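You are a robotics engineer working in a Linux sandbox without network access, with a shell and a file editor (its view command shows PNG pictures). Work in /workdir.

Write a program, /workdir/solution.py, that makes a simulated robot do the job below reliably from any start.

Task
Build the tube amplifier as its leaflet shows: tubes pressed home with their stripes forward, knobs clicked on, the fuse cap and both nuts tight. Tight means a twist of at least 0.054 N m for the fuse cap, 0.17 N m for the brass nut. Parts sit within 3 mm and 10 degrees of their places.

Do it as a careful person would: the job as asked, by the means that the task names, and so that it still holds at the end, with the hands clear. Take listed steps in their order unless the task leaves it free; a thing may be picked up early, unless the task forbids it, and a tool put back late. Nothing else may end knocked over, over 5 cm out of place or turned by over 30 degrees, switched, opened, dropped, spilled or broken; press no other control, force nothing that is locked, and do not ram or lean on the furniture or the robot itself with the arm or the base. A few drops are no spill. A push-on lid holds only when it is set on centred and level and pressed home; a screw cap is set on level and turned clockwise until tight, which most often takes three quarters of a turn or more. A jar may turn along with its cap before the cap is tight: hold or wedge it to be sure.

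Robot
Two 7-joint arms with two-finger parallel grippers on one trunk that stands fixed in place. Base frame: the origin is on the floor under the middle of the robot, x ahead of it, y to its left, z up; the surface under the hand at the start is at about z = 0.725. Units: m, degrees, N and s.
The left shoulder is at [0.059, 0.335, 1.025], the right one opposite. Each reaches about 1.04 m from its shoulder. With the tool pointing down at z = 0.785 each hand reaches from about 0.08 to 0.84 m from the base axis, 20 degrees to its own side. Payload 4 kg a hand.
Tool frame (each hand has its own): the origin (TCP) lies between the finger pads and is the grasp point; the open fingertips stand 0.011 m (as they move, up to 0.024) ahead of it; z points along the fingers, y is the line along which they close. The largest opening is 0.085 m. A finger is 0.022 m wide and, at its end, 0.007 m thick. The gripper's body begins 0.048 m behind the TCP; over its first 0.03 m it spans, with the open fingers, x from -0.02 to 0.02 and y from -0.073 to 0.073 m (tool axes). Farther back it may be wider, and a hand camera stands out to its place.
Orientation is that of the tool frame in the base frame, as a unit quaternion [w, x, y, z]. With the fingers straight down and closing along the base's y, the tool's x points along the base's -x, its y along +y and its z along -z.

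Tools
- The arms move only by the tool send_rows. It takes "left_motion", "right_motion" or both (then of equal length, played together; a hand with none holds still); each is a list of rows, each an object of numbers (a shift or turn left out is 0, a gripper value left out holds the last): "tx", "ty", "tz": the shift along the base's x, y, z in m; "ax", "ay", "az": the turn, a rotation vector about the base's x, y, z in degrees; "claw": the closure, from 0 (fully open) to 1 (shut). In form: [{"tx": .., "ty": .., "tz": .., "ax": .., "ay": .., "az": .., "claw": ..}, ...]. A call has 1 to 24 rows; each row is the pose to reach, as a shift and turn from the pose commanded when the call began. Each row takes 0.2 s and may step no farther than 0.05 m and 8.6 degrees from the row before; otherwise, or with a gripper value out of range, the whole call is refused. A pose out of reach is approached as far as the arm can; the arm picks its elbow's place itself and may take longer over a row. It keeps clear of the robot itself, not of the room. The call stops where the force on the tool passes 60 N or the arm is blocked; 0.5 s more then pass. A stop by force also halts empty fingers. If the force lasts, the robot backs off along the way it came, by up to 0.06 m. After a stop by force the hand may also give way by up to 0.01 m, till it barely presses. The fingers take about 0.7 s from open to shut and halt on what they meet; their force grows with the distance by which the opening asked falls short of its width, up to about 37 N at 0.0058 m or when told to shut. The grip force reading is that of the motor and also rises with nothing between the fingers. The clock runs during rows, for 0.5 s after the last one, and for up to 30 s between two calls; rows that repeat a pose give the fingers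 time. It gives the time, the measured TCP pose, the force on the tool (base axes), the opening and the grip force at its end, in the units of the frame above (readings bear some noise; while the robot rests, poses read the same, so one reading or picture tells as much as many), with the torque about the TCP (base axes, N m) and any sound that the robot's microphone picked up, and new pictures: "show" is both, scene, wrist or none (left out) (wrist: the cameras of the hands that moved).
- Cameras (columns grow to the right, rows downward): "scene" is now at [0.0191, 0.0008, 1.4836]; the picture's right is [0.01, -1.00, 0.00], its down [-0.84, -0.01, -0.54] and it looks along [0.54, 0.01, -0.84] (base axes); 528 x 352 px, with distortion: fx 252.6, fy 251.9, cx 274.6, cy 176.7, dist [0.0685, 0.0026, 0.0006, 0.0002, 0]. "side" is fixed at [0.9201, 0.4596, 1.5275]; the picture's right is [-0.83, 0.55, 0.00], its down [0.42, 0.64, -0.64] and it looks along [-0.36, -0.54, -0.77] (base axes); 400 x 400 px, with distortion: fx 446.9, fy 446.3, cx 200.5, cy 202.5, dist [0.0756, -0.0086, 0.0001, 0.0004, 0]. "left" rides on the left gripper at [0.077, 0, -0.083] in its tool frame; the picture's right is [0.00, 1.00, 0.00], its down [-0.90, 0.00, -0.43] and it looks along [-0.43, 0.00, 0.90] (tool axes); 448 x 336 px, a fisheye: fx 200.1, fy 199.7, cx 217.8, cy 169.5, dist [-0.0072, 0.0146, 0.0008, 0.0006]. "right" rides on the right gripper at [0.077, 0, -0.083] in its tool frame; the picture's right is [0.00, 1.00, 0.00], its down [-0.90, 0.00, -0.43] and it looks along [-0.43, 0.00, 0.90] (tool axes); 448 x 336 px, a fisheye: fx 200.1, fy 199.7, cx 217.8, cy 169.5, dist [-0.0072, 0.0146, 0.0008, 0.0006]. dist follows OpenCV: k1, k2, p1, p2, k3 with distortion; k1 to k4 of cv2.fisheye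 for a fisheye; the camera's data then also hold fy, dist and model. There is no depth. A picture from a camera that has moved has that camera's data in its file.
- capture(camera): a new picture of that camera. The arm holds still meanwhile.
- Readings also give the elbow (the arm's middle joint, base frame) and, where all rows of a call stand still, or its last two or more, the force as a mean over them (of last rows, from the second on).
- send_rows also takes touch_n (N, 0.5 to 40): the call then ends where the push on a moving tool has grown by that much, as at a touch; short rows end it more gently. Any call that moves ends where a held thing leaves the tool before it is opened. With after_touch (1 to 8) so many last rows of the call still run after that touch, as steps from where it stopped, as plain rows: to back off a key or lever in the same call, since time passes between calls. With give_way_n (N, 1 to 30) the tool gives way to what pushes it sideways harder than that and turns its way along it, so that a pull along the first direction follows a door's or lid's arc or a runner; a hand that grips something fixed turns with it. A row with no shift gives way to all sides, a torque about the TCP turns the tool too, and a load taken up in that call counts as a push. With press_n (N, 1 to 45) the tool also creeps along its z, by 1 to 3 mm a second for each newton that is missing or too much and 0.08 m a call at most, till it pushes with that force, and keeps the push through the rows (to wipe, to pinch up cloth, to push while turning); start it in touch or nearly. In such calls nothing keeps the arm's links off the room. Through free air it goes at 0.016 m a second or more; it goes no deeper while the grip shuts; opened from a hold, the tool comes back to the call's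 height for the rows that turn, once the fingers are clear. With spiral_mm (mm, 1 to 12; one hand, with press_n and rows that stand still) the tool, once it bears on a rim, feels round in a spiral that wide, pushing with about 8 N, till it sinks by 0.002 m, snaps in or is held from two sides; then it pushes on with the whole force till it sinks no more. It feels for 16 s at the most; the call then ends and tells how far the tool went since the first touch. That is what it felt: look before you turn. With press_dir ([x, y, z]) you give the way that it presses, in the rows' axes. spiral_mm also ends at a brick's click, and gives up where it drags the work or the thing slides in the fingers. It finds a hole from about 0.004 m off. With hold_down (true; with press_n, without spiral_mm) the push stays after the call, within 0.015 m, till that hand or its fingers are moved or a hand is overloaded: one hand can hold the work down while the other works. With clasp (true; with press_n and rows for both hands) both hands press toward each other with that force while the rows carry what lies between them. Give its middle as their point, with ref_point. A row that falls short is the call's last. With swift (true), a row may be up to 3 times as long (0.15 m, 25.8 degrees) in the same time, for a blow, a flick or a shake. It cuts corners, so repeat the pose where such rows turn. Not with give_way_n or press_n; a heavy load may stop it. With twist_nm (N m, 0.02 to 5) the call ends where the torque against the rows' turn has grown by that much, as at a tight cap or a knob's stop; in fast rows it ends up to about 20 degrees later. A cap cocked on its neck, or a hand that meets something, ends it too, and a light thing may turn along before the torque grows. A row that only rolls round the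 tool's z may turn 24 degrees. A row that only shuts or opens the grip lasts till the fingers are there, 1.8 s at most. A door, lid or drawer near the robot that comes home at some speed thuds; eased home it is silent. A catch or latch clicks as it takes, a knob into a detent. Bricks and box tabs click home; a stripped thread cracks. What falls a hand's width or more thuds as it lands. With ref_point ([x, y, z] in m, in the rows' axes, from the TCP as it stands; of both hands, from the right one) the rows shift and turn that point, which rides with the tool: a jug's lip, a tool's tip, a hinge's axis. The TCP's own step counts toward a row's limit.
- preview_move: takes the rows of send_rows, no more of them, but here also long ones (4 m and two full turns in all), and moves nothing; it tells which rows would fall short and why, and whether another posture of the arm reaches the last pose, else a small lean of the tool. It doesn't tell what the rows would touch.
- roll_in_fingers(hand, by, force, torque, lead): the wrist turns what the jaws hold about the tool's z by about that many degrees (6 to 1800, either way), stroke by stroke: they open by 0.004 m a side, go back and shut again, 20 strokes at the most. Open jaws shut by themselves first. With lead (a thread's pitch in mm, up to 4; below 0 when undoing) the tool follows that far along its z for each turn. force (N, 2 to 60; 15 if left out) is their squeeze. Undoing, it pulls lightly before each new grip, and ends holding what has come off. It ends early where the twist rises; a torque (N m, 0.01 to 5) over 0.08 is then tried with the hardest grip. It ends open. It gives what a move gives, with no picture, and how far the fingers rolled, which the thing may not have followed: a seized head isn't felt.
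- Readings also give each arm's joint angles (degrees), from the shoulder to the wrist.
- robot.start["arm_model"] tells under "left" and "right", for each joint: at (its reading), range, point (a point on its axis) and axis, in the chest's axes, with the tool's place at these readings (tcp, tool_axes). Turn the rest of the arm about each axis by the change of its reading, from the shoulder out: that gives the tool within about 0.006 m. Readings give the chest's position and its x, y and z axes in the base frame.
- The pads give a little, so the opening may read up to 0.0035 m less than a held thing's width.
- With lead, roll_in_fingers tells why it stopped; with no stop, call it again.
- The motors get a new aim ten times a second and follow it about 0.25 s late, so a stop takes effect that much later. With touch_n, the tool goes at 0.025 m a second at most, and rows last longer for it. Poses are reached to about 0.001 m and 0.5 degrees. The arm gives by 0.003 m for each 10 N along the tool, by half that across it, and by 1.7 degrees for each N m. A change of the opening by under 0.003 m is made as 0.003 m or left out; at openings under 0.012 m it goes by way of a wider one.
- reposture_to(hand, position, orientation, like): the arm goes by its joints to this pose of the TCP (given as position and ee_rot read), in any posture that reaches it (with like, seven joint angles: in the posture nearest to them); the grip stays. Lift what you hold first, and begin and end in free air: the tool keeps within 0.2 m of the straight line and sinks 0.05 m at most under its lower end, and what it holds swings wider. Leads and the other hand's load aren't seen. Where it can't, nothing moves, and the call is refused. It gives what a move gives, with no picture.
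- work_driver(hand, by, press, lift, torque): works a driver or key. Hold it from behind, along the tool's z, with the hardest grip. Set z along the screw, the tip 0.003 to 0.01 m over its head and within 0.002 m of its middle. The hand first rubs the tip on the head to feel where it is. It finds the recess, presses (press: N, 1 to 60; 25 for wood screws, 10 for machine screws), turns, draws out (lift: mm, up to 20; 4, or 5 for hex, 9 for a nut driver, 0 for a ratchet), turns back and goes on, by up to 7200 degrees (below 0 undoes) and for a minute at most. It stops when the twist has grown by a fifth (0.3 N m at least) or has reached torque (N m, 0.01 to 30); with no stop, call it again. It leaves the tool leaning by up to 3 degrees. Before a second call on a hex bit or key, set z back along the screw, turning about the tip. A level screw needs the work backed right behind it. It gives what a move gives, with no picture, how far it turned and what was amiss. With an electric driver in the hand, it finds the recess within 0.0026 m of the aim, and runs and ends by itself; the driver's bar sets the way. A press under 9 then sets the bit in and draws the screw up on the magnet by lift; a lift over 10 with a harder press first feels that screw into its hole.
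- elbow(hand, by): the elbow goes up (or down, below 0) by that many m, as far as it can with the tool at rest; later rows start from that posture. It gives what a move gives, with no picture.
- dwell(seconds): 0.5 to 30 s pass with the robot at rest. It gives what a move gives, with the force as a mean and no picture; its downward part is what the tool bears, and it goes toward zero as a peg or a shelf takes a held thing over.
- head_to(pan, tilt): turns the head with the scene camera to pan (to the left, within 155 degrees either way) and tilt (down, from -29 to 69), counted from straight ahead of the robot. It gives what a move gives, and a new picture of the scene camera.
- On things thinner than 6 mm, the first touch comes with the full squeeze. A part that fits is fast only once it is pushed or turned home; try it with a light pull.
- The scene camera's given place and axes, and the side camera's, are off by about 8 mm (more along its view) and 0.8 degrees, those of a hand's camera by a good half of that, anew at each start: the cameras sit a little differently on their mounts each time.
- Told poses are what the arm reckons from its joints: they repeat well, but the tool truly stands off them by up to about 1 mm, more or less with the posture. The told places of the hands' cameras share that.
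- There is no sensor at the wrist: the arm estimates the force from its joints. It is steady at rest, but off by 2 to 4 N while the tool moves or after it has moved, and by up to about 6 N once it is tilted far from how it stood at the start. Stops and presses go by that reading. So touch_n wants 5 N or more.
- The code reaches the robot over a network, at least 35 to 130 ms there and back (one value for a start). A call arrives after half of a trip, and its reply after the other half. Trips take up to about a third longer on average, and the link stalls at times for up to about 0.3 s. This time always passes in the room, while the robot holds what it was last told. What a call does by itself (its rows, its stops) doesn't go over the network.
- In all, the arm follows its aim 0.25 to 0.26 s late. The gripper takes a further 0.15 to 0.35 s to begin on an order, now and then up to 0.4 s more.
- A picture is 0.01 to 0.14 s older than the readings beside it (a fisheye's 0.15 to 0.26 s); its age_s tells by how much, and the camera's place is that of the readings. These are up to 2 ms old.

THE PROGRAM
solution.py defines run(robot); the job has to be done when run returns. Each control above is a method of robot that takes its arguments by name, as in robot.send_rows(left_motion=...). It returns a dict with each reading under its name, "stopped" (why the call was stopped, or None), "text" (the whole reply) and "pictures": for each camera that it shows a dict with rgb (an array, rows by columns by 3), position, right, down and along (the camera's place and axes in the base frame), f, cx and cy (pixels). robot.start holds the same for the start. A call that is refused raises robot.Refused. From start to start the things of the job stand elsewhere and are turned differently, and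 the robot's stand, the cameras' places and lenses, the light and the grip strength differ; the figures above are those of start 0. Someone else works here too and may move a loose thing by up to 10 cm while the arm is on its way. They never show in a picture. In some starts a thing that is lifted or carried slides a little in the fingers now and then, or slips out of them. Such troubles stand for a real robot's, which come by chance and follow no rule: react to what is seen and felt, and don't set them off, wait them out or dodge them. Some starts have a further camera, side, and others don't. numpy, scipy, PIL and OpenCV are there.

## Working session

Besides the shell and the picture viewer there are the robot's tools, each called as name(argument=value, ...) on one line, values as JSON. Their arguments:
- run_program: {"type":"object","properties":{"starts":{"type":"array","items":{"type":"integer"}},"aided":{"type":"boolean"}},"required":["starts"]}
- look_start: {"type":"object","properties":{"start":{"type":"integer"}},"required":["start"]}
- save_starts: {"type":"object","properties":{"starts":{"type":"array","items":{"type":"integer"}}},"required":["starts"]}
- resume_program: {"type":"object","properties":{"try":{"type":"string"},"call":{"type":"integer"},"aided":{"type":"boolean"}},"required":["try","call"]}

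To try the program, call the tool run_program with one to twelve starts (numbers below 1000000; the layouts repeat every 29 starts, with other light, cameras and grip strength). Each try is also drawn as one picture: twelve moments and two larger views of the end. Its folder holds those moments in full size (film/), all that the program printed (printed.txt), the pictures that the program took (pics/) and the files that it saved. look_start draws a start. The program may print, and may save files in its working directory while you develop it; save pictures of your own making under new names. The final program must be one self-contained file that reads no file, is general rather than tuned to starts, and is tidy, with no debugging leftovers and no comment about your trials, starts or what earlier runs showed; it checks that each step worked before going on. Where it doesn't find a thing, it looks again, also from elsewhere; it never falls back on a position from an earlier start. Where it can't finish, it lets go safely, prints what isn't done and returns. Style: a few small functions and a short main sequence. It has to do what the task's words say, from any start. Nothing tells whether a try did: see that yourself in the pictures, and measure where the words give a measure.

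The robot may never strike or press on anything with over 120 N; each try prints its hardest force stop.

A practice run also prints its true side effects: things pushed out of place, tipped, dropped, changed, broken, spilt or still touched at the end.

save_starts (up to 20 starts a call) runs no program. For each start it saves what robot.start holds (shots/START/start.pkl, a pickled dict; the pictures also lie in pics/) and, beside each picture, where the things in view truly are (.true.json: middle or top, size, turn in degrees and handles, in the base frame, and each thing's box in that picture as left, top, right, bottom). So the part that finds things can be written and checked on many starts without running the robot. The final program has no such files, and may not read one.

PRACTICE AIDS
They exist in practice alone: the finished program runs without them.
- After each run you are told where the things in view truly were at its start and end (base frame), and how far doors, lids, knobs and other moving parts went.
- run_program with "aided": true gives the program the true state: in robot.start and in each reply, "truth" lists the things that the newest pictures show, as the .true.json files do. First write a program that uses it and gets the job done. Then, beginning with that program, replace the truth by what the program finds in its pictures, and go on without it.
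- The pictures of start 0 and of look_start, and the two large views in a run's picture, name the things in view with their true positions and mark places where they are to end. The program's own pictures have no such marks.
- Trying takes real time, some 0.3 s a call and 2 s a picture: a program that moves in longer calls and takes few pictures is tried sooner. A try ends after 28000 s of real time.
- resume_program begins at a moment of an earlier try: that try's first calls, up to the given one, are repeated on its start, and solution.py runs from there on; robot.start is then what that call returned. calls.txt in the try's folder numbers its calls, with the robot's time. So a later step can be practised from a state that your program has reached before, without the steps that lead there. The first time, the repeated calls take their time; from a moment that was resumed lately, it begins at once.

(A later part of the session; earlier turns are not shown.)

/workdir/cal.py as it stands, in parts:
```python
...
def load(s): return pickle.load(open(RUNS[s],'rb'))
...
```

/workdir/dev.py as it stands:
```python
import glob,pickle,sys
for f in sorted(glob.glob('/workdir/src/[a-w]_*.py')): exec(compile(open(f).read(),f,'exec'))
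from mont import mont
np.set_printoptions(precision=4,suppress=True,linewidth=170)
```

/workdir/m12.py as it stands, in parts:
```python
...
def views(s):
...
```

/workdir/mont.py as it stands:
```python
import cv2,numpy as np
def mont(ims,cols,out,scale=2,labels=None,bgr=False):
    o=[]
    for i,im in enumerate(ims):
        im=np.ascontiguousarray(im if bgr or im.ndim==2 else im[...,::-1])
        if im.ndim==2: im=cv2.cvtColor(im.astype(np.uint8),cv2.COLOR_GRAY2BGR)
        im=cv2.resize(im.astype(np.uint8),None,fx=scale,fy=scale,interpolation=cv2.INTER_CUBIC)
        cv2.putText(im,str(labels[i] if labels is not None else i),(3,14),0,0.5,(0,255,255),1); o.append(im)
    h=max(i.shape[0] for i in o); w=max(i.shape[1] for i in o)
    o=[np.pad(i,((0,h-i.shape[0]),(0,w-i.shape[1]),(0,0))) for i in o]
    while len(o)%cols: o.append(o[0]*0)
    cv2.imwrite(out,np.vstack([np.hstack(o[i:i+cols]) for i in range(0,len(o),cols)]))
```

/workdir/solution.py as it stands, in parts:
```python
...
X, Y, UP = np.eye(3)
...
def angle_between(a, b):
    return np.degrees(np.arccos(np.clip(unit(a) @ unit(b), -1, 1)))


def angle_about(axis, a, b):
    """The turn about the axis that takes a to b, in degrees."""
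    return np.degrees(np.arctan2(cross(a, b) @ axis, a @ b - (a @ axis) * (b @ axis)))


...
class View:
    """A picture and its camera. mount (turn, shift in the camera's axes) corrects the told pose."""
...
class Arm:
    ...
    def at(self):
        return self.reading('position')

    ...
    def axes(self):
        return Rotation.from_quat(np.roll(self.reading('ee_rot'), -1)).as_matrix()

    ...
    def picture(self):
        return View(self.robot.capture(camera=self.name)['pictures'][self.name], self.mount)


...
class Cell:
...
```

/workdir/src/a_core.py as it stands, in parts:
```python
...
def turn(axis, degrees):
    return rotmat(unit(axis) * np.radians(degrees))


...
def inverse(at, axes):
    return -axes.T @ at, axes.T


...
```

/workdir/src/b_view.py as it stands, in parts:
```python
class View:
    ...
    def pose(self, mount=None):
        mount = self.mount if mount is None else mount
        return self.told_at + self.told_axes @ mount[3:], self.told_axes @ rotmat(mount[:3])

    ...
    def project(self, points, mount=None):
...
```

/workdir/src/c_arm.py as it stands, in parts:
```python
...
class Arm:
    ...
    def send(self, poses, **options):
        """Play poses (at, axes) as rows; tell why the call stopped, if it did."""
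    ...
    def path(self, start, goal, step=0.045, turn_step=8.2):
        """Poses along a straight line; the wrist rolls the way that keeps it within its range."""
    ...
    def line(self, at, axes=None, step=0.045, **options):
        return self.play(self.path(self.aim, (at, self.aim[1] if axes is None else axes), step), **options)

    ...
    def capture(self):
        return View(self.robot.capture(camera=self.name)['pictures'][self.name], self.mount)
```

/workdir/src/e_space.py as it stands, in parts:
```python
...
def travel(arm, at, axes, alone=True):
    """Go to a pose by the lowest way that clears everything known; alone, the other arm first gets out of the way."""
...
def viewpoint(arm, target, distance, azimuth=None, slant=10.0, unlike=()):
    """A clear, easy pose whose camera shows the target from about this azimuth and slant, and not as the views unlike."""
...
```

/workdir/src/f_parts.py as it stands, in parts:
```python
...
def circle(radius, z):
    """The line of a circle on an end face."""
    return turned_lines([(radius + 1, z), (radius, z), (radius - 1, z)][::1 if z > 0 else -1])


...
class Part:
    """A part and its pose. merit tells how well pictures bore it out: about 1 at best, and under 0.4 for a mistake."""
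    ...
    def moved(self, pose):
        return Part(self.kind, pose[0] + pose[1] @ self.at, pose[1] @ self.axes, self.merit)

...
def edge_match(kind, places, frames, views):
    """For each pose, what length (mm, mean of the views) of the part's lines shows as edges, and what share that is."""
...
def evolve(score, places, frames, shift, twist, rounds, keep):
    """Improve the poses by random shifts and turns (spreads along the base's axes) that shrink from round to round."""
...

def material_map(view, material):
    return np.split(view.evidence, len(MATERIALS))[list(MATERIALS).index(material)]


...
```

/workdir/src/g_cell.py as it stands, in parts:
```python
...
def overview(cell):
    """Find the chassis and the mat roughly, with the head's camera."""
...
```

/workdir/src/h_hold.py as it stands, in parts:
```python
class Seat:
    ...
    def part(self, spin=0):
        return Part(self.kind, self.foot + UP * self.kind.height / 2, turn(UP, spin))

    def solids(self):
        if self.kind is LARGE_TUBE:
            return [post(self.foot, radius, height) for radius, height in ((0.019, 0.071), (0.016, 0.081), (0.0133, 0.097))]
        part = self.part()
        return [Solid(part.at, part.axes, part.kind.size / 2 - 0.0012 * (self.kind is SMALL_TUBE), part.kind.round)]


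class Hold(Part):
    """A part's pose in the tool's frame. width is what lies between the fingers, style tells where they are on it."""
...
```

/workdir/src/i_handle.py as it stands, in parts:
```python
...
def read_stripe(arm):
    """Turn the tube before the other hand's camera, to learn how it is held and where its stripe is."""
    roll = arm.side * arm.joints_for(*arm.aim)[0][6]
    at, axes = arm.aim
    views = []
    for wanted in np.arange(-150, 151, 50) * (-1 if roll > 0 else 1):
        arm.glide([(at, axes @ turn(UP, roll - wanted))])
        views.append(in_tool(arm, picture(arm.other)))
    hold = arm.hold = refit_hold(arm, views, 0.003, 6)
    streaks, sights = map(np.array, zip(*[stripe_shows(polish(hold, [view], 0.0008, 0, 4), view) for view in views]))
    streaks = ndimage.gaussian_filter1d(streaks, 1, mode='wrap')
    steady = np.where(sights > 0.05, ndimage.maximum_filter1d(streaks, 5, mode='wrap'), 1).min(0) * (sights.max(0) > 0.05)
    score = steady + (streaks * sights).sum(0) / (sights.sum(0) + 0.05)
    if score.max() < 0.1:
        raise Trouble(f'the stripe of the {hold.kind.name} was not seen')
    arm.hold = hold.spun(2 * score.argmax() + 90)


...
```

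```bash
cd /workdir; python - <<'E'
s=open('src/f_parts.py').read()
s=s.replace('''def material_map(view, material):''','''def polish(part, views, shift):
    """The part, shifted a little so that its lines lie on the edges in the views."""
    def score(places, frames):
        return edge_match(part.kind, places, frames, views)[0]

    return Part(part.kind, evolve(score, part.at[None], part.axes[None], shift, 0, 4, 1)[0][0], part.axes)


def material_map(view, material):''')
open('src/f_parts.py','w').write(s)
s=open('src/i_handle.py').read()
s=s.replace("polish(hold, [view], 0.0008, 0, 4)","polish(hold, [view], 0.0008)")
open('src/i_handle.py','w').write(s)
E
cat > src/z_debug.py <<'E'


import time, pickle, traceback, builtins
np.set_printoptions(precision=4, suppress=True, linewidth=220)
NAMES = {'cover': 'transformer cover', 'nut': 'brass nut', 'knob': 'amplifier knob'}
class G: cell = None; depth = 0; log = None; ev = None; n = 0; t = 0; truth = []; T0 = time.time(); known = {}
def log(*a):
    if G.log: builtins.print('[%d %.0fs]' % (G.n, G.t) + ' ' * G.depth, *a, file=G.log, flush=True)
def print(*a):
    builtins.print(*a); log('PRINT', *a)
def mm(v): return np.round(np.asarray(v) * 1000, 1).tolist()
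def plain(x):
    if isinstance(x, Hold): return ('Hold', x.kind.name, x.at.copy(), x.axes.copy(), x.width, x.style)
    if isinstance(x, Part): return ('Part', x.kind.name, x.at.copy(), x.axes.copy(), x.merit)
    if isinstance(x, Kind): return ('Kind', x.name)
    if isinstance(x, Seat): return ('Seat', x.name)
    if isinstance(x, Arm): return ('Arm', x.name)
    if isinstance(x, Cell): return ('Cell',)
    if isinstance(x, View): return ('View', x.id, x.told_at, x.told_axes, x.mount.copy(), getattr(x, 'white', None), getattr(x, 'balls', None))
    if isinstance(x, (list, tuple)): return [plain(e) for e in x]
    if isinstance(x, dict): return {k: plain(v) for k, v in x.items()}
    if isinstance(x, np.ndarray): return x.copy()
    return x if isinstance(x, (int, float, str, bool, type(None), np.generic)) else repr(x)
def snapshot():
    c = G.cell
    return plain(dict(mat=c.mat, chassis=c.chassis, parts=c.parts, seats=c.seats, failed_grips=c.failed_grips,
                      arms=[dict(aim=a.aim, hold=a.hold, mount=a.mount, white=a.white) for a in c.arms],
                      reply={k: v for k, v in c.reply.items() if k not in ('pictures', 'text', 'truth', 'arm_model')}))
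def event(name, **kw):
    if G.ev: pickle.dump(dict(name=name, n=G.n, t=G.t, **kw), G.ev); G.ev.flush()
class Spy:
    def __init__(s, r): s.r = r; s.start = r.start; s.Refused = r.Refused
    def __getattr__(s, k):
        def f(**kw):
            out = getattr(s.r, k)(**kw); G.n += 1; G.t = out.get('t', G.t)
            for cam, p in (out.get('pictures') or {}).items(): p['id'] = (G.n, cam)
            if out.get('truth') and out.get('pictures'):
                G.truth = [t for t in out['truth'] if 'centre' in t]; event('truth', truth=G.truth)
                for t in G.truth:
                    if t['name'] in ('amplifier chassis', 'green work mat'): G.known[t['name']] = t
            opts = {a: b for a, b in kw.items() if not a.endswith('motion') and a != 'press_dir'}
            if k == 'send_rows' and (opts or out['stopped'] or out.get('heard')):
                h = 'left' if 'left_motion' in kw else 'right'; c = G.cell; a = c.arms[h == 'right']; c.reply = out
                where = mm(a.at)
                if a.hold and c.chassis:
                    p = a.hold.moved((a.at, a.axes)).moved(inverse(*c.chassis)); where = ('foot', mm(p.at - p.axes[:, 2] * p.kind.height / 2))
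                log('   .', h[0], opts, where, 'F', out[h + '_contact_force'], 'T', out[h + '_torque'], 'w', out[h + '_width'], (out['stopped'] or '').replace('stopped in ', '')[:90], out.get('heard') or '')
            return out
        return f
_init = View.__init__
def _view_init(s, picture, mount): _init(s, picture, mount); s.id = picture.get('id')
View.__init__ = _view_init
_studied = studied
def studied(view, white, balls): view.white, view.balls = white, balls; return _studied(view, white, balls)
_cell_init = Cell.__init__
def _ci(s, robot, seats): G.cell = s; _cell_init(s, robot, seats)
Cell.__init__ = _ci
def versus(p, truth=None):
    c = [t for t in truth or G.truth if t['name'] == NAMES.get(p.kind.name, p.kind.name)]
    if not c: return 'truth -'
    t = min(c, key=lambda t: np.linalg.norm(t['centre'] - p.at))
    return 'err %s tilt %.0f/%s yaw %.0f/%s' % (mm(p.at - t['centre']), p.tilt, t['tilt'], angle_about(UP, X, p.axes[:, 0]), t['yaw'])
def show(x):
    if isinstance(x, Hold): return '<hold %s %s lean %.0f at %s>' % (x.kind.name, x.style, x.lean, mm(x.at))
    if isinstance(x, Part): return '<%s %s tilt %.0f m %.2f>' % (x.kind.name, mm(x.at), x.tilt, x.merit)
    if isinstance(x, (Kind, Seat, Arm)): return x.name
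    if isinstance(x, Cell): return ''
    if isinstance(x, View): return 'v%s' % (x.id and x.id[0])
    if isinstance(x, np.ndarray): return str(x.round(3).tolist()) if x.ndim == 1 else 'z%s' % x[:, 2].round(2).tolist()
    if isinstance(x, (list, tuple)): return '(' + ' '.join(show(e) for e in x[:8]) + ')'
    return '%.3f' % x if isinstance(x, float) else str(x)[:20]
def held(a): return a.hold and show(a.hold) + ' ' + versus(a.hold.moved((a.at, a.axes)))
def chassis_error():
    c, t = G.cell.chassis, G.known.get('amplifier chassis')
    return t and 'chassis err %s yaw %.1f/%s tilt %.1f/%s' % (mm(c[0] + c[1] @ [0, 0.005, 0.0073] - t['centre']), angle_about(UP, X, c[1][:, 0]), t['yaw'], angle_between(c[1][:, 2], UP), t['tilt'])
def seat_error(seat):
    p = seat.part().moved(G.cell.chassis); return versus(p)
AFTER = dict(overview=lambda r, *a: chassis_error(), calibrate=lambda r, *a: (chassis_error(), [a.mount for a in G.cell.arms], [a.white for a in G.cell.arms]),
             track_chassis=lambda r, *a: chassis_error(), refit=lambda r, *a: versus(r),
             take_stock=lambda r, *a: (mm(G.cell.mat[0]), angle_about(UP, X, G.cell.mat[1][:, 0]), G.known.get('green work mat'), [show(p) for p in G.cell.parts]),
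             check_hold=lambda r, a, *b: held(a), read_stripe=lambda r, a: held(a), refit_hold=lambda r, a, *b: versus(r.moved((a.at, a.axes))),
             check_seated=lambda r, a, seat: seat_error(seat))
def traced(name, keep):
    f = globals()[name]
    def g(*a, **kw):
        before = snapshot() if keep else None; args = plain(a) if keep else None; n0 = G.n; t0 = time.process_time(); mark = len(G.log.buffer_marks) if 0 else 0
        log('>', name, ' '.join(show(x) for x in a)); G.depth += 1
        try: r = f(*a, **kw)
        except BaseException as e:
            G.depth -= 1; log('!', name, repr(e))
            if keep: event(name, n0=n0, args=args, kw=plain(kw), before=before, error=repr(e))
            raise
        G.depth -= 1
        log('<', name, '' if r is None else show(r), 'cpu %.1f' % (time.process_time() - t0), AFTER[name](r, *a) if name in AFTER else '')
        if keep: event(name, n0=n0, args=args, kw=plain(kw), before=before, after=snapshot(), result=plain(r))
        return r
    globals()[name] = g
for _n in '''overview calibrate place_chassis touch_deck take_stock spot_parts examine refit pick_plan grasp put_down refit_hold meeting_plan hand_over read_stripe
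 find_chassis_again hover track_chassis check_hold lower find_keyway press_home press_on_top check_seated screw_plan tighten recover fit survey'''.split():
    if _n in globals(): traced(_n, True)
_run = run
def run(robot):
    G.log, G.ev = open('log.txt', 'w'), open('events.pkl', 'wb')
    event('start', start={k: v for k, v in robot.start.items() if k != 'pictures'})
    try:
        _run(Spy(robot))
    except Exception:
        log(traceback.format_exc()); builtins.print(traceback.format_exc()[-700:])
    builtins.print('t %.0f calls %d real %.0f cpu %.0f' % (G.t, G.n, time.time() - G.T0, time.process_time()))
E
cat > build.sh <<'E'
#!/bin/bash
# build.sh [debug]
cd /workdir
if [ "$1" = final ]; then cat src/[a-w]_*.py > solution.py; else cat src/[a-w]_*.py src/z_debug.py $2 > solution.py; fi
python -c "import solution" && echo built $(wc -l < solution.py)
E
chmod +x build.sh; ./build.sh; python -m pyflakes solution.py 2>&1 | head; python - <<'E'
import ast,builtins,symtable
src=open('/workdir/solution.py').read()
top=symtable.symtable(src,'s','exec'); g={s.get_name() for s in top.get_symbols() if s.is_assigned() or s.is_imported() or s.is_namespace()}
def walk(t):
    for s in t.get_symbols():
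        if s.is_global() and s.is_referenced() and s.get_name() not in g and not hasattr(builtins,s.get_name()): print('undefined',s.get_name(),t.get_name())
    for c in t.get_children(): walk(c)
walk(top)
E
```

```text
built 1893
python3.13: No module named pyflakes
```

run_program(starts=[0,13], aided=true)

```text
start 0: the program ran to its end; ended at 862 s after 490 calls; force stops 0; side effects: none; picture: runs/019_start0/film.png
truly, at the start (base frame, m): amplifier chassis middle [0.614, -0.002, 0.778], turned -90.0 degrees; transformer cover middle [0.55, 0.204, 0.755], turned 84.0 degrees; fuse middle [0.762, -0.243, 0.751], turned -90.0 degrees; guard plate middle [0.754, -0.003, 0.749], turned -90.0 degrees; spacer middle [0.565, -0.244, 0.752], turned 119.0 degrees; spacer middle [0.52, -0.214, 0.752], turned -91.0 degrees; large tube middle [0.766, 0.24, 0.787], turned -90.0 degrees; large tube middle [0.765, 0.176, 0.787], turned -90.0 degrees; small tube middle [0.623, 0.24, 0.752], turned 172.0 degrees; small tube middle [0.62, 0.178, 0.752], turned 177.0 degrees; brass nut middle [0.721, -0.22, 0.741], turned -43.0 degrees; brass nut middle [0.804, -0.261, 0.737], turned 131.0 degrees; amplifier knob middle [0.595, -0.186, 0.743], turned -125.0 degrees; amplifier knob middle [0.508, -0.089, 0.739], turned 14.0 degrees; amplifier knob middle [0.71, -0.264, 0.743], turned -21.0 degrees; fuse cap middle [0.613, -0.254, 0.745], turned 76.0 degrees
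truly, at the end (base frame, m): amplifier chassis middle [0.614, -0.002, 0.778], turned -90.0 degrees; transformer cover middle [0.664, 0.028, 0.791], turned 90.0 degrees; fuse middle [0.762, -0.243, 0.751], turned -90.0 degrees; guard plate middle [0.754, -0.003, 0.749], turned -90.0 degrees; spacer middle [0.565, -0.244, 0.752], turned 119.0 degrees; spacer middle [0.52, -0.214, 0.752], turned -91.0 degrees; large tube middle [0.766, 0.24, 0.787], turned -90.0 degrees; large tube middle [0.765, 0.176, 0.787], turned -90.0 degrees; small tube middle [0.623, 0.239, 0.752], turned -128.0 degrees; small tube middle [0.62, 0.176, 0.752], turned -121.0 degrees; brass nut middle [0.721, -0.22, 0.741], turned -43.0 degrees; brass nut middle [0.804, -0.261, 0.737], turned 131.0 degrees; amplifier knob middle [0.595, -0.186, 0.743], turned -125.0 degrees; amplifier knob middle [0.508, -0.089, 0.738], turned 14.0 degrees; amplifier knob middle [0.71, -0.264, 0.743], turned -21.0 degrees; fuse cap middle [0.613, -0.254, 0.745], turned 76.0 degrees
fuse: the left hand did not get to [0.658 0.276 0.873]
fuse: no fuse was found
fuse: no fuse was found
fuse: the left hand did not get to [0.549 0.133 0.873]
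fuse: the left hand did not get to [0.968 0.35  0.825]
fuse: the left hand did not get to [0.959 0.328 0.825]
fuse: the left hand did not get to [0.959 0.328 0.825]
fuse: the left hand did not get to [0.959 0.328 0.825]
fuse: the left hand did not get to [0.959 0.328 0.825]
fuse: the left hand did not get to [0.959 0.328 0.825]
Not done: fuse, fuse cap, left small tube, right small tube, left large tube, right large tube, left spacer, right spacer, guard plate, left nut, right nut, left knob, middle knob, right knob
t 862 calls 490 real 1000 cpu 146

start 13: the program ran to its end; ended at 118 s after 64 calls; force stops 0; side effects: none; picture: runs/019_start13/film.png
truly, at the start (base frame, m): amplifier chassis middle [0.563, 0.002, 0.778], turned -90.0 degrees; transformer cover middle [0.488, 0.244, 0.755], turned -118.0 degrees; guard plate middle [0.703, 0.002, 0.749], turned -90.0 degrees; spacer middle [0.516, -0.231, 0.752], turned -157.0 degrees; spacer middle [0.456, -0.255, 0.742], turned -174.0 degrees; large tube middle [0.713, 0.245, 0.787], turned -90.0 degrees; large tube middle [0.713, 0.181, 0.787], turned -90.0 degrees; small tube middle [0.622, 0.183, 0.776], turned 13.0 degrees; small tube middle [0.528, 0.336, 0.741], turned -62.0 degrees; brass nut middle [0.564, -0.172, 0.741], turned -22.0 degrees; brass nut middle [0.603, -0.281, 0.731], turned -103.0 degrees; amplifier knob middle [0.518, -0.166, 0.743], turned -33.0 degrees; amplifier knob middle [0.456, -0.195, 0.738], turned 19.0 degrees; amplifier knob middle [0.515, -0.279, 0.738], turned -64.0 degrees; fuse cap middle [0.665, -0.252, 0.745], turned -52.0 degrees; folded orange t-shirt middle [0.593, -0.441, 0.756], turned -89.0 degrees
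truly, at the end (base frame, m): amplifier chassis middle [0.563, 0.002, 0.778], turned -90.0 degrees; transformer cover middle [0.488, 0.244, 0.755], turned -118.0 degrees; fuse middle [0.713, -0.238, 0.751], turned -90.0 degrees; guard plate middle [0.703, 0.002, 0.749], turned -90.0 degrees; spacer middle [0.516, -0.231, 0.752], turned -157.0 degrees; spacer middle [0.456, -0.255, 0.742], turned -174.0 degrees; large tube middle [0.713, 0.245, 0.787], turned -90.0 degrees; large tube middle [0.713, 0.181, 0.787], turned -90.0 degrees; small tube middle [0.622, 0.183, 0.776], turned 13.0 degrees; small tube middle [0.528, 0.336, 0.741], turned -62.0 degrees; brass nut middle [0.564, -0.172, 0.741], turned -22.0 degrees; brass nut middle [0.603, -0.281, 0.731], turned -103.0 degrees; amplifier knob middle [0.518, -0.166, 0.743], turned -33.0 degrees; amplifier knob middle [0.456, -0.195, 0.738], turned 19.0 degrees; amplifier knob middle [0.515, -0.279, 0.738], turned -65.0 degrees; fuse cap middle [0.665, -0.252, 0.745], turned -52.0 degrees
the right hand did not get to [ 0.69  -0.146  0.873]
Not done: cover, fuse, fuse cap, left small tube, right small tube, left large tube, right large tube, left spacer, right spacer, guard plate, left nut, right nut, left knob, middle knob, right knob
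t 118 calls 64 real 104 cpu 16
```

```bash
cd /workdir; cut -c1-330 runs/019_start0/log.txt | head -120; echo; cut -c1-300 runs/019_start13/log.txt | tail -22
```

```text
[0 0s] > calibrate 
[0 0s]  > overview 
[4 11s]  < overview  cpu 2.4 chassis err [-9.0, 13.8, 0.1] yaw -92.0/-90.0 tilt 0.0/0
[37 62s]  > place_chassis  (v6 v8 v13 v18 v21 v24 v26 v30) ([0.0, 0.0, 0.0, 0.0, 0.0, 0.0] [0.0, 0.0, 0.0, 0.0, 0.0, 0.0])
[37 62s]  < place_chassis True cpu 5.1 
[37 62s]  > touch_deck right
[40 76s]      . r {'touch_n': 6} [652.3, -32.3, 794.8] F [-0.4, -1.2, 1.7] T [0.27, 0.11, 0.09] w 0.0 row 11 (right hand): the force on the tool changed by as much as was asked; the commanded  
[41 77s]  < touch_deck 0.770 cpu 0.2 
[41 77s] < calibrate  cpu 13.1 ('chassis err [-1.4, 0.0, -0.4] yaw -90.2/-90.0 tilt 0.2/0', [array([-0.0057,  0.0118,  0.0007,  0.0002,  0.0017, -0.003 ]), array([-0.0013,  0.0007, -0.0065,  0.0014, -0.0015,  0.0032])], [array([186.3125, 175.5879, 146.3125], dtype=float32), array([158.7358, 150.8452, 125.2495], dtype=float32)])
[41 77s] > take_stock 
[41 77s]  > survey 
[75 136s]  < survey (v46 v49 v56 v59 v62 v66 v68 v70) cpu 3.7 
[75 136s]  > spot_parts  (v6 v8 v13 v18 v21 v24 v26 v30) (cover small tube large tube nut knob fuse cap spacer) [0.66, 0.002, 0.0] (0.330 0.450) 6
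[75 136s]  < spot_parts  cpu 48.2 
[75 136s] < take_stock  cpu 53.7 ([660.0, 2.0, 0.0], np.float64(2.000621890372531e-12), None, ['<cover [549.6, 202.5, 755.0] tilt 1 m 1.00>', '<guard plate [755.0, 2.0, 749.5] tilt 0 m 0.80>', '<nut [721.3, -218.3, 741.3] tilt 7 m 1.13>', '<nut [803.4, -260.0, 736.3] tilt 39 m 1.11>', '<knob [709.6, -262.2, 742.2] tilt 1 m 1.07>
[75 136s] > fit  cover
[75 136s]  > examine  <cover [549.6, 202.5, 755.0] tilt 1 m 1.00>
[84 178s]   > refit  <cover [549.6, 202.5, 755.0] tilt 1 m 1.00> (v78 v80 v84)
[84 178s]   < refit <cover [549.6, 202.3, 750.8] tilt 92 m 1.25> cpu 1.3 err [-0.4, -1.7, -4.2] tilt 92/0 yaw -95/84.0
[84 178s]  < examine (<cover [549.6, 202.3, 750.8] tilt 92 m 1.25> (v78 v80 v84)) cpu 2.5 
[84 178s]  > pick_plan  <cover [549.6, 202.3, 750.8] tilt 92 m 1.25> (v78 v80 v84) cover
[84 178s]  < pick_plan (right <hold cover long lean -50 at [0.0, 0.0, 6.8]> ([0.545, 0.203, 0.756] z[0.66, -0.06, -0.75]) 0.085 True) cpu 4.0 
[84 178s]  > grasp right <cover [549.6, 202.3, 750.8] tilt 92 m 1.25> <hold cover long lean -50 at [0.0, 0.0, 6.8]> ([0.545, 0.203, 0.756] z[0.66, -0.06, -0.75]) 0.085
[89 195s]      . r {'touch_n': 6} [544.9, 202.7, 755.7] F [0.3, -0.2, -0.1] T [-0.03, 0.16, 0.03] w 0.085  
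[91 198s]  < grasp  cpu 0.6 
[91 198s]  > put_down right
[95 210s]      . r {'touch_n': 6} ('foot', [-3.2, -198.1, -41.1]) F [-1.4, -0.4, 1.1] T [-0.02, 0.37, 0.09] w 0.0741 row 9 (right hand): the force on the tool changed by as much as was asked; the commanded p 
[96 211s]      . r {'touch_n': 6} ('foot', [-3.2, -198.3, -41.3]) F [-1.2, 0.2, 0.9] T [-0.05, 0.4, 0.0] w 0.0741 row 3 (right hand): the force on the tool changed by as much as was asked; the commanded p 
[98 214s]  < put_down  cpu 0.5 
[98 214s]  > examine  <cover [409.6, 2.1, 748.4] tilt 0 m 2.00>
[108 231s]   > refit  <cover [409.6, 2.1, 748.4] tilt 0 m 2.00> (v102 v104 v108)
[108 231s]   < refit <cover [409.7, 0.6, 743.0] tilt 90 m 1.24> cpu 1.2 err [-1.3, -1.4, -3.0] tilt 90/90 yaw -111/-111.0
[108 231s]  < examine (<cover [409.7, 0.6, 743.0] tilt 90 m 1.24> (v102 v104 v108)) cpu 2.4 
[108 231s]  > pick_plan  <cover [409.7, 0.6, 743.0] tilt 90 m 1.24> (v102 v104 v108) cover
[108 231s]  < pick_plan (right <hold cover long lean 40 at [0.0, 0.0, 6.8]> ([0.405, 0.002, 0.747] z[0.71, -0.28, -0.65]) 0.085 True) cpu 4.9 
[108 231s]  > grasp right <cover [409.7, 0.6, 743.0] tilt 90 m 1.24> <hold cover long lean 40 at [0.0, 0.0, 6.8]> ([0.405, 0.002, 0.747] z[0.71, -0.28, -0.65]) 0.085
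[113 250s]      . r {'touch_n': 6} [405.5, 2.1, 747.2] F [-0.7, 1.7, 0.2] T [-0.2, 0.25, -0.17] w 0.085  
[115 253s]  < grasp  cpu 0.3 
[115 253s]  > put_down right
[121 264s]      . r {'touch_n': 6} ('foot', [-103.6, -197.9, -44.0]) F [-0.8, -1.2, 1.5] T [0.36, -0.32, -0.35] w 0.0741 row 9 (right hand): the force on the tool changed by as much as was asked; the commanded p 
[123 266s]  < put_down  cpu 0.2 
[123 266s]  > examine  <cover [410.3, 102.3, 745.6] tilt 0 m 2.00>
[131 281s]   > refit  <cover [410.3, 102.3, 745.6] tilt 0 m 2.00> (v127 v129 v131)
[131 281s]   < refit <cover [412.0, 99.1, 742.7] tilt 1 m 1.13> cpu 2.5 err [-1.0, -0.9, -2.3] tilt 1/0 yaw -130/-130.0
[131 281s]  < examine (<cover [412.0, 99.1, 742.7] tilt 1 m 1.13> (v127 v129 v131)) cpu 3.8 
[131 281s]  > pick_plan  <cover [412.0, 99.1, 742.7] tilt 1 m 1.13> (v127 v129 v131) cover
[131 281s]  < pick_plan (left <hold cover top lean 0 at [0.0, 0.0, 20.3]> ([0.412, 0.099, 0.763] z[0.01, -0.01, -1.0]) 0.062 False) cpu 0.8 
[131 281s]  > grasp left <cover [412.0, 99.1, 742.7] tilt 1 m 1.13> <hold cover top lean 0 at [0.0, 0.0, 20.3]> ([0.412, 0.099, 0.763] z[0.01, -0.01, -1.0]) 0.062
[136 296s]      . l {'touch_n': 6} [411.3, 99.3, 763.2] F [1.4, 0.8, 0.5] T [-0.12, 0.12, 0.07] w 0.0624  
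[138 299s]  < grasp  cpu 0.3 
[138 299s]  > hover left cover
[141 307s]   > track_chassis  v141
[141 307s]   < track_chassis True cpu 0.3 chassis err [-1.4, 1.1, -1.1] yaw -90.0/-90.0 tilt 0.2/0
[141 307s]   > check_hold left v141
[141 307s]   < check_hold  cpu 0.0 <hold cover top lean 0 at [-0.2, 0.0, 20.5]> err [-0.5, 0.1, -1.6] tilt 1/1 yaw 89/89.0
[142 309s]  < hover  cpu 0.7 
[142 309s]  > lower left cover
[143 310s]      . l {'touch_n': 6} ('foot', [-30.4, 55.5, 33.2]) F [-0.7, 0.2, -0.3] T [-0.07, 0.04, -0.03] w 0.0421 row 5 (left hand): the force on the tool changed by as much as was asked; the commanded po 
[144 314s]      . l {'press_n': 9, 'spiral_mm': 3} ('foot', [-30.1, 56.0, -0.8]) F [-0.6, 0.0, -0.5] T [-0.04, -0.28, 0.22] w 0.0421 row 4 (left hand): it sank and bears again, or is held from two sides; the commanded pose  
[144 314s]  < lower  cpu 0.0 
[146 317s]  > check_seated left cover
[146 317s]  < check_seated  cpu 0.0 err [-0.4, 1.1, -51.3] tilt 0/1 yaw -90/89.0
[146 317s] < fit True cpu 20.9 
[146 317s] > fit  fuse
[146 317s]  > examine  <fuse [765.0, -238.0, 751.0] tilt 0 m 0.80>
[155 337s]   > refit  <fuse [765.0, -238.0, 751.0] tilt 0 m 0.80> (v150 v152 v155)
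[155 337s]   < refit <fuse [761.3, -244.0, 751.8] tilt 5 m 0.40> cpu 0.8 err [-0.7, -1.0, 0.8] tilt 5/0 yaw 56/-90.0
[155 337s]   > spot_parts  (v150 v152 v155) (fuse) [0.765, -0.238, 0.751] (0.130 0.130) 4
[155 337s]   < spot_parts  cpu 3.0 
[155 337s]  < examine (<fuse [761.3, -244.0, 751.8] tilt 5 m 0.40> (v150 v152 v155)) cpu 5.0 
[155 337s]  > survey  1.000
[187 390s]  ! survey Trouble('the left hand did not get to [0.658 0.276 0.873]')
[187 390s]  PRINT fuse: the left hand did not get to [0.658 0.276 0.873]
[187 390s]  > recover 
[188 392s]  < recover  cpu 0.0 
[188 392s]  > survey  1.000
[237 471s]  < survey (v195 v199 v202 v209 v215 v221 v226 v231) cpu 3.5 
[237 471s]  > spot_parts  (v195 v199 v202 v209 v215 v221 v226 v231) (fuse) [0.66, 0.002, 0.0] (0.400 0.520) 12
[237 471s]  < spot_parts  cpu 5.4 
[237 471s]  > survey  1.000
[280 530s]  < survey (v241 v245 v247 v250 v252 v260 v267 v270) cpu 3.3 
[280 530s]  > spot_parts  (v241 v245 v247 v250 v252 v260 v267 v270) (fuse) [0.66, 0.002, 0.0] (0.400 0.520) 12
[280 530s]  < spot_parts  cpu 5.6 
[280 530s]  PRINT fuse: no fuse was found
[280 530s]  > recover 
[281 538s]  < recover  cpu 0.0 
[281 538s]  > survey  1.000
[322 594s]  < survey (v287 v289 v294 v303 v305 v309 v314 v317) cpu 3.5 
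[322 594s]  > spot_parts  (v287 v289 v294 v303 v305 v309 v314 v317) (fuse) [0.66, 0.002, 0.0] (0.400 0.520) 12
[322 594s]  < spot_parts  cpu 5.4 
[322 594s]  > survey  1.000
[363 657s]  < survey (v326 v328 v333 v336 v338 v342 v348 v353) cpu 3.3 
[363 657s]  > spot_parts  (v326 v328 v333 v336 v338 v342 v348 v353) (fuse) [0.66, 0.002, 0.0] (0.400 0.520) 12
[363 657s]  < spot_parts  cpu 6.0 
[363 657s]  PRINT fuse: no fuse was found
[363 657s]  > recover 
[364 668s]  < recover  cpu 0.0 
[364 668s]  > survey  1.000
[410 737s]  ! survey Trouble('the left hand did not get to [0.549 0.133 0.873]')
[410 737s]  PRINT fuse: the left hand did not get to [0.549 0.133 0.873]
[410 737s]  > recover 
[411 738s]  < recover  cpu 0.0 
[411 738s]  > survey  1.000
[461 811s]  < survey (v417 v421 v426 v434 v437 v442 v447 v452) cpu 3.4 
[461 811s]  > spot_parts  (v417 v421 v426 v434 v437 v442 v447 v452) (fuse) [0.66, 0.002, 0.0] (0.400 0.520) 12
[461 811s]  < spot_parts  cpu 5.9 
[461 811s]  > examine  <fuse [1046.8, 304.9, 728.4] tilt 85 m 0.47>
[465 823s]  ! examine Trouble('the left hand did not get to [0.968 0.35  0.825]')
[465 823s]  PRINT fuse: the left hand did not get to [0.968 0.35  0.825]
[465 823s]  > recover 
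[466 824s]  < recover  cpu 0.0 
[466 824s]  > examine  <fuse [1046.8, 304.9, 728.4] tilt 85 m 0.47>
[469 829s]  ! examine Trouble('the left hand did not get to [0.959 0.328 0.825]')
[469 829s]  PRINT fuse: the left hand did not get to [0.959 0.328 0.825]
[469 829s]  > recover 
[470 830s]  < recover  cpu 0.0 
[470 830s]  > examine  <fuse [1046.8, 304.9, 728.4] tilt 85 m 0.47>
[473 834s]  ! examine Trouble('the left hand did not get to [0.959 0.328 0.825]')
[473 834s]  PRINT fuse: the left hand did not get to [0.959 0.328 0.825]
[473 834s]  > recover 

[0 0s] > calibrate 
[0 0s]  > overview 
[5 13s]  < overview  cpu 2.2 chassis err [6.0, -2.2, 0.1] yaw -92.0/-90.0 tilt 0.0/0
[39 64s]  > place_chassis  (v8 v11 v15 v20 v22 v26 v28 v32) ([0.0, 0.0, 0.0, 0.0, 0.0, 0.0] [0.0, 0.0, 0.0, 0.0, 0.0, 0.0])
[39 64s]  < place_chassis True cpu 5.1 
[39 64s]  > touch_deck right
[42 77s]      . r {'touch_n': 6} [602.6, -28.4, 794.8] F [-0.1, -0.5, -0.1] T [0.06, 0.01, 0.03] w 0.0 row 12 (right hand): the force on the tool changed by as much as was asked; the commanded  
[43 78s]  < touch_deck 0.771 cpu 0.2 
[43 78s] < calibrate  cpu 13.2 ('chassis err [0.6, -0.1, 0.0] yaw -90.2/-90.0 tilt 0.1/0', [array([-0.0003,  0.0039,  0.0042, -0.0029, -0.0073, -0.0001]), array([0.001 , 0.0087, 0.0005, 0.0002, 0.0009, 0.0052])], [array([249.2891, 236.2275, 204.9346], dtype=float32), array([219.4775, 206.2617, 178.7
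[43 78s] > take_stock 
[43 78s]  > survey 
[64 118s]  ! survey Trouble('the right hand did not get to [ 0.69  -0.146  0.873]')
[64 118s] ! take_stock Trouble('the right hand did not get to [ 0.69  -0.146  0.873]')
[64 118s] PRINT the right hand did not get to [ 0.69  -0.146  0.873]
[64 118s] PRINT Not done: cover, fuse, fuse cap, left small tube, right small tube, left large tube, right large tube, left spacer, right spacer, guard plate, left nut, right nut, left knob, middle knob, right knob
```

```bash
cd /workdir; cat > ev.py <<'E'
import os; os.environ['OMP_NUM_THREADS']='1'
exec(open('/workdir/dev.py').read())
import json,time
from PIL import Image
KINDS={k.name:k for k in (COVER,FUSE,CAP,SMALL_TUBE,LARGE_TUBE,SPACER,PLATE,NUT,KNOB)}
NAMES={'cover':'transformer cover','nut':'brass nut','knob':'amplifier knob'}
def mm(v): return np.round(np.asarray(v,float)*1000,1).tolist()
class Stub:
    Refused=Exception
class Run:
    def __init__(s,d,start=None):
        s.dir=d if start is None else '/workdir/runs/%03d_start%d'%(d,start); s.ev=[]; s.name=s.dir.split('/')[-1]
        with open(s.dir+'/events.pkl','rb') as f:
            try:
                while 1: s.ev.append(pickle.load(f))
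            except (EOFError,pickle.UnpicklingError): pass
        s.start=s.ev[0]['start']; s.truths={e['n']:e['truth'] for e in s.ev if e['name']=='truth'}; s.cell=None
    def events(s,name): return [e for e in s.ev if e['name']==name]
    def at(s,name,n): return min(s.events(name),key=lambda e:abs(e['n']-n))
    def pic(s,id):
        b='%s/pics/%03d_%s'%(s.dir,*id); p=json.load(open(b+'.json')); p['rgb']=np.array(Image.open(b+'.png').convert('RGB')); p.setdefault('model',None); return p
    def obj(s,x,study=True):
        if isinstance(x,tuple) and x and isinstance(x[0],str):
            if x[0]=='Hold': return Hold(KINDS[x[1]],*x[2:])
            if x[0]=='Part': return Part(KINDS[x[1]],*x[2:])
            if x[0]=='Kind': return KINDS[x[1]]
            if x[0]=='Seat': return next(q for q in SEATS if q.name==x[1])
            if x[0]=='Arm': return s.cell.arms[x[1]=='right']
            if x[0]=='Cell': return s.cell
            if x[0]=='View':
                v=View(s.pic(x[1]),x[4]); v.id=x[1]; v.told_at,v.told_axes=x[2],x[3]; v.white,v.balls=x[5],x[6]
                if study and x[5] is not None:
                    w=View(s.pic(x[1]),x[4]); studied(w,x[5],x[6]); v.evidence,v.edges,v.clear=w.evidence,w.edges,w.clear
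                return v
        if isinstance(x,list): return [s.obj(e,study) for e in x]
        if isinstance(x,dict): return {k:s.obj(v,study) for k,v in x.items()}
        return x
    def state(s,e,when='before',views=False):
        r=Stub(); r.start=s.start; S=e[when]; c=s.cell=Cell(r,SEATS); c.reply=S['reply']
        c.mat,c.chassis,c.parts,c.seats,c.failed_grips=(s.obj(S[k]) for k in('mat','chassis','parts','seats','failed_grips'))
        c.fitted=[x for q in SEATS if q not in c.seats for x in q.solids()]
        for a,d in zip(c.arms,S['arms']): a.aim,a.hold,a.mount,a.white=tuple(d['aim']),s.obj(d['hold']),d['mount'],d['white']
        if views: c.views=s.obj(s.events('spot_parts')[0]['args'][1])
        return c
    def truth(s,n): return s.truths[max(k for k in s.truths if k<=n)]
    def true_of(s,p,n):
        c=[t for t in s.truth(n) if t['name']==NAMES.get(p.kind.name,p.kind.name)]
        return min(c,key=lambda t:np.linalg.norm(t['centre']-p.at)) if c else None
def crop(view,parts,point=None,half=40,scale=4,cols=((0,255,0),(255,0,255),(0,255,255)),raw=False):
    point=parts[0].at if point is None else point
    c=np.round(view.project(np.asarray(point,float))).astype(int); im=np.pad(view.rgb,((400,400),(400,400),(0,0))); c=np.clip(c,-300,700)
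    im=im[c[1]-half+400:c[1]+half+400,c[0]-half+400:c[0]+half+400]
    im=np.ascontiguousarray(np.clip(cv2.resize(im,None,fx=scale,fy=scale,interpolation=cv2.INTER_CUBIC),0,255).astype(np.uint8))
    for p,col in zip([] if raw else parts,cols*5):
        L=p.kind.lines; eye=(view.pose()[0]-p.at)@p.axes*1000
        a,b=(((eye-L[:,:3])*n).sum(1)>0 for n in(L[:,6:9],L[:,9:12])); ok=(a!=b)|(a&(L[:,12]>0))
        for u in (view.project(p.at+L[ok,:3].astype(float)/1000@p.axes.T)-c+half+0.5)*scale-0.5: cv2.circle(im,(int(u[0]*8),int(u[1]*8)),8,col,-1,cv2.LINE_AA,3)
    return im
E
cat > t1.py <<'E'
from ev import *
r=Run(19,0); ims=[]
for e in r.events('refit')[:3:2]+r.events('refit')[3:4]:
    r.state(e); vs=r.obj(e['args'][2]); p=r.obj(e['result'])
    ims+=[crop(v,[p],half=55 if p.kind is COVER else 33,scale=3 if p.kind is COVER else 5) for v in vs]
mont(ims,3,'v/a.png',1)
E
python t1.py; sed -n 58,66p runs/019_start13/calls.txt
```

```text
58 111.4 s elbow
59 113.7 s send_rows
60 114.6 s elbow
61 115.4 s send_rows
62 116.2 s elbow
63 117.0 s send_rows
64 117.7 s send_rowsTraceback (most recent call last):
  File "/workdir/t1.py", line 4, in <module>
    r.state(e); vs=r.obj(e['args'][2]); p=r.obj(e['result'])
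                   ~~~~~^^^^^^^^^^^^^^
  File "/workdir/ev.py", line 35, in obj
    if isinstance(x,list): return [s.obj(e,study) for e in x]
                                   ~~~~~^^^^^^^^^
  File "/workdir/ev.py", line 31, in obj
    v=View(s.pic(x[1]),x[4]); v.id=x[1]; v.told_at,v.told_axes=x[2],x[3]; v.white,v.balls=x[5],x[6]
           ~~~~~^^^^^^
  File "/workdir/ev.py", line 21, in pic
    b='%s/pics/%03d_%s'%(s.dir,*id); p=json.load(open(b+'.json')); p['rgb']=np.array(Image.open(b+'.png').convert('RGB')); p.setdefault('model',None); return p
                                                 ~~~~^^^^^^^^^^^
FileNotFoundError: [Errno 2] No such file or directory: '/workdir/runs/019_start0/pics/078_left.json'
```

View /workdir/v/a.png

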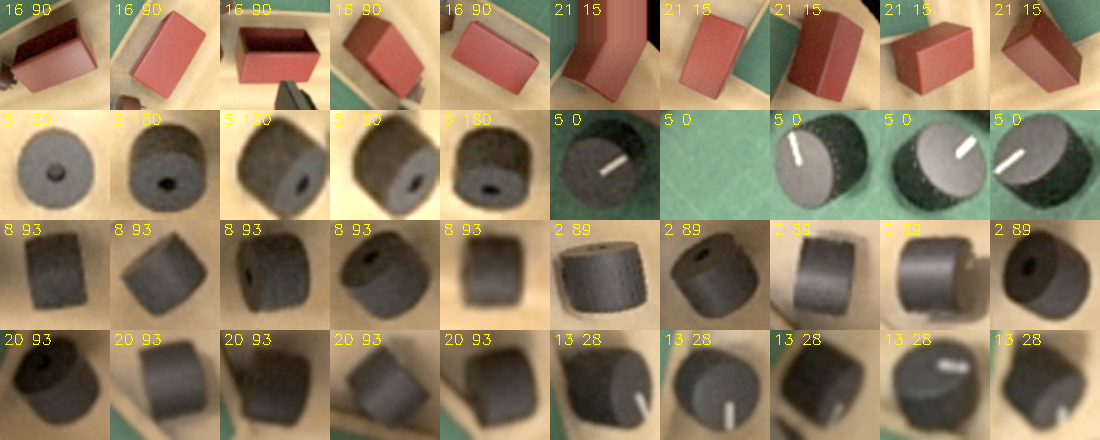

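```bash
cd /workdir; ls runs/019_start0/pics | tr '\n' ' ' | cut -c1-1500; ls runs/019_start0/pics | wc -l; sed -n 74,86p runs/019_start0/calls.txt; ls runs/019_start13/pics | wc -l; du -sh runs/019*
```

```text
000_left.json 000_left.png 000_right.json 000_right.png 000_scene.json 000_scene.png 000_side.json 000_side.png 005_scene.json 005_scene.png 008_left.json 008_left.png 010_left.json 010_left.png 016_left.json 016_left.png 022_left.json 022_left.png 026_left.json 026_left.png 030_right.json 030_right.png 033_right.json 033_right.png 038_right.json 038_right.png 044_right.json 044_right.png 046_right.json 046_right.png 058_right.json 058_right.png 062_right.json 062_right.png 071_right.json 071_right.png 075_right.json 075_right.png 079_right.json 079_right.png 084_left.json 084_left.png 086_left.json 086_left.png 088_left.json 088_left.png 091_left.json 091_left.png 095_left.json 095_left.png 099_left.json 099_left.png 101_left.json 101_left.png 106_left.json 106_left.png 111_right.json 111_right.png 128_left.json 128_left.png 130_left.json 130_left.png 134_left.json 134_left.png 139_right.json 139_right.png 156_left.json 156_left.png 158_left.json 158_left.png 161_left.json 161_left.png 165_left.json 165_left.png 172_left.json 172_left.png 182_right.json 182_right.png 184_right.json 184_right.png 188_right.json 188_right.png 191_right.json 191_right.png 193_right.json 193_right.png 195_right.json 195_right.png 197_right.json 197_right.png 200_right.json 200_right.png 206_left.json 206_left.png 210_left.json 210_left.png 231_right.json 231_right.png 235_right.json 235_right.png 238_right.json 238_right.png 246_right.json 246_right.png 252_right.json 252_right.png 259_left.json
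214
74 135.7 s send_rows
75 135.8 s capture
76 166.6 s send_rows
77 168.3 s send_rows
78 168.4 s capture
79 170.8 s send_rows
80 170.9 s capture
81 175.1 s send_rows
82 176.5 s elbow
83 178.4 s send_rows
84 178.5 s capture
85 184.7 s send_rows
86 187.9 s send_rows
36
31M	runs/019_start0
8.8M	runs/019_start13
```

```bash
cd /workdir; python - <<'E'
s=open('ev.py').read()
s=s.replace("s.cell=None\n","s.cell=None\n        s.files=dict(zip([int(l.split()[0]) for l in open(s.dir+'/calls.txt') if l.split()[-1] in('capture','head_to')],sorted(glob.glob(s.dir+'/pics/*.json'),key=lambda f:int(f.split('/')[-1].split('_')[0]))[len(glob.glob(s.dir+'/pics/000*.json')):]))\n",1)
s=s.replace("b='%s/pics/%03d_%s'%(s.dir,*id);","b=s.files[id[0]][:-5]; assert b.endswith(id[1]);")
open('ev.py','w').write(s)
E
python t1.py
```

```text
(no output)
```

View /workdir/v/a.png

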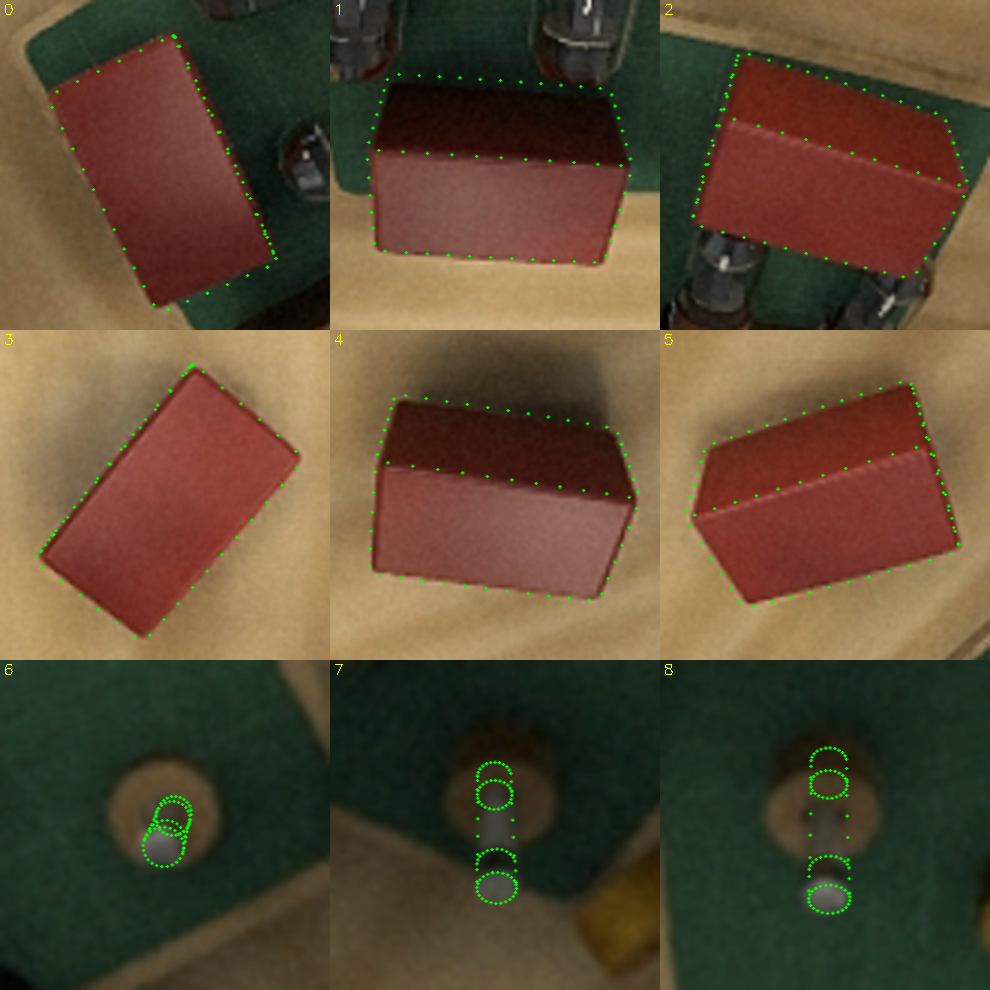

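```bash
cd /workdir; python - <<'E'
s=open('src/z_debug.py').read()
s=s.replace("            opts = {a: b","            if k != 'capture': event('call', kind=k, kw=kw, out={a: b for a, b in out.items() if a not in ('pictures', 'truth')})\n            opts = {a: b")
open('src/z_debug.py','w').write(s)
E
cat > src/x_settle.py <<'E'

def _run(robot):
    cell = Cell(robot, SEATS); overview(cell); a = cell.arms[0]
    def shift(v, w):
        g = [np.float32(cv2.cvtColor(x.rgb, cv2.COLOR_RGB2GRAY)) for x in (v, w)]
        return [np.round(cv2.phaseCorrelate(*[x[y0:y0+96, x0:x0+96].copy() for x in g], cv2.createHanningWindow((96, 96), cv2.CV_32F))[0], 2).tolist() for x0, y0 in ((100, 100), (250, 100))]
    at, axes = viewpoint(a, cell.chassis[0], 0.21, azimuth=-100, slant=20); travel(a, at, axes)
    for way, rep in ((UP * 0.13, 0), (Y * 0.13, 0), (UP * 0.13, 1), (Y * 0.13, 1), (Y * 0.13, 2)):
        a.line(at + way); a.send(a.path(a.aim, (at, axes)) + [(at, axes)] * rep)
        v = a.capture(); r1 = a.at; cell.reply = robot.dwell(seconds=1); w = a.capture()
        print(way, rep, 'pix', shift(v, w), 'told', mm(w.told_at - v.told_at), 'reading', mm(a.at - r1), mm(a.at - at))
    for rep in (0, 1):
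        a.line(at, axes @ turn(UP, 40)); a.send(a.path(a.aim, (at, axes)) + [(at, axes)] * rep)
        v = a.capture(); r1 = a.at; cell.reply = robot.dwell(seconds=1); w = a.capture()
        print('roll', rep, 'pix', shift(v, w), 'told', mm(w.told_at - v.told_at), 'reading', mm(a.at - r1))
    print(cell.reply['text'][:1500])
E
./build.sh debug src/x_settle.py
```

```text
built 1910
```

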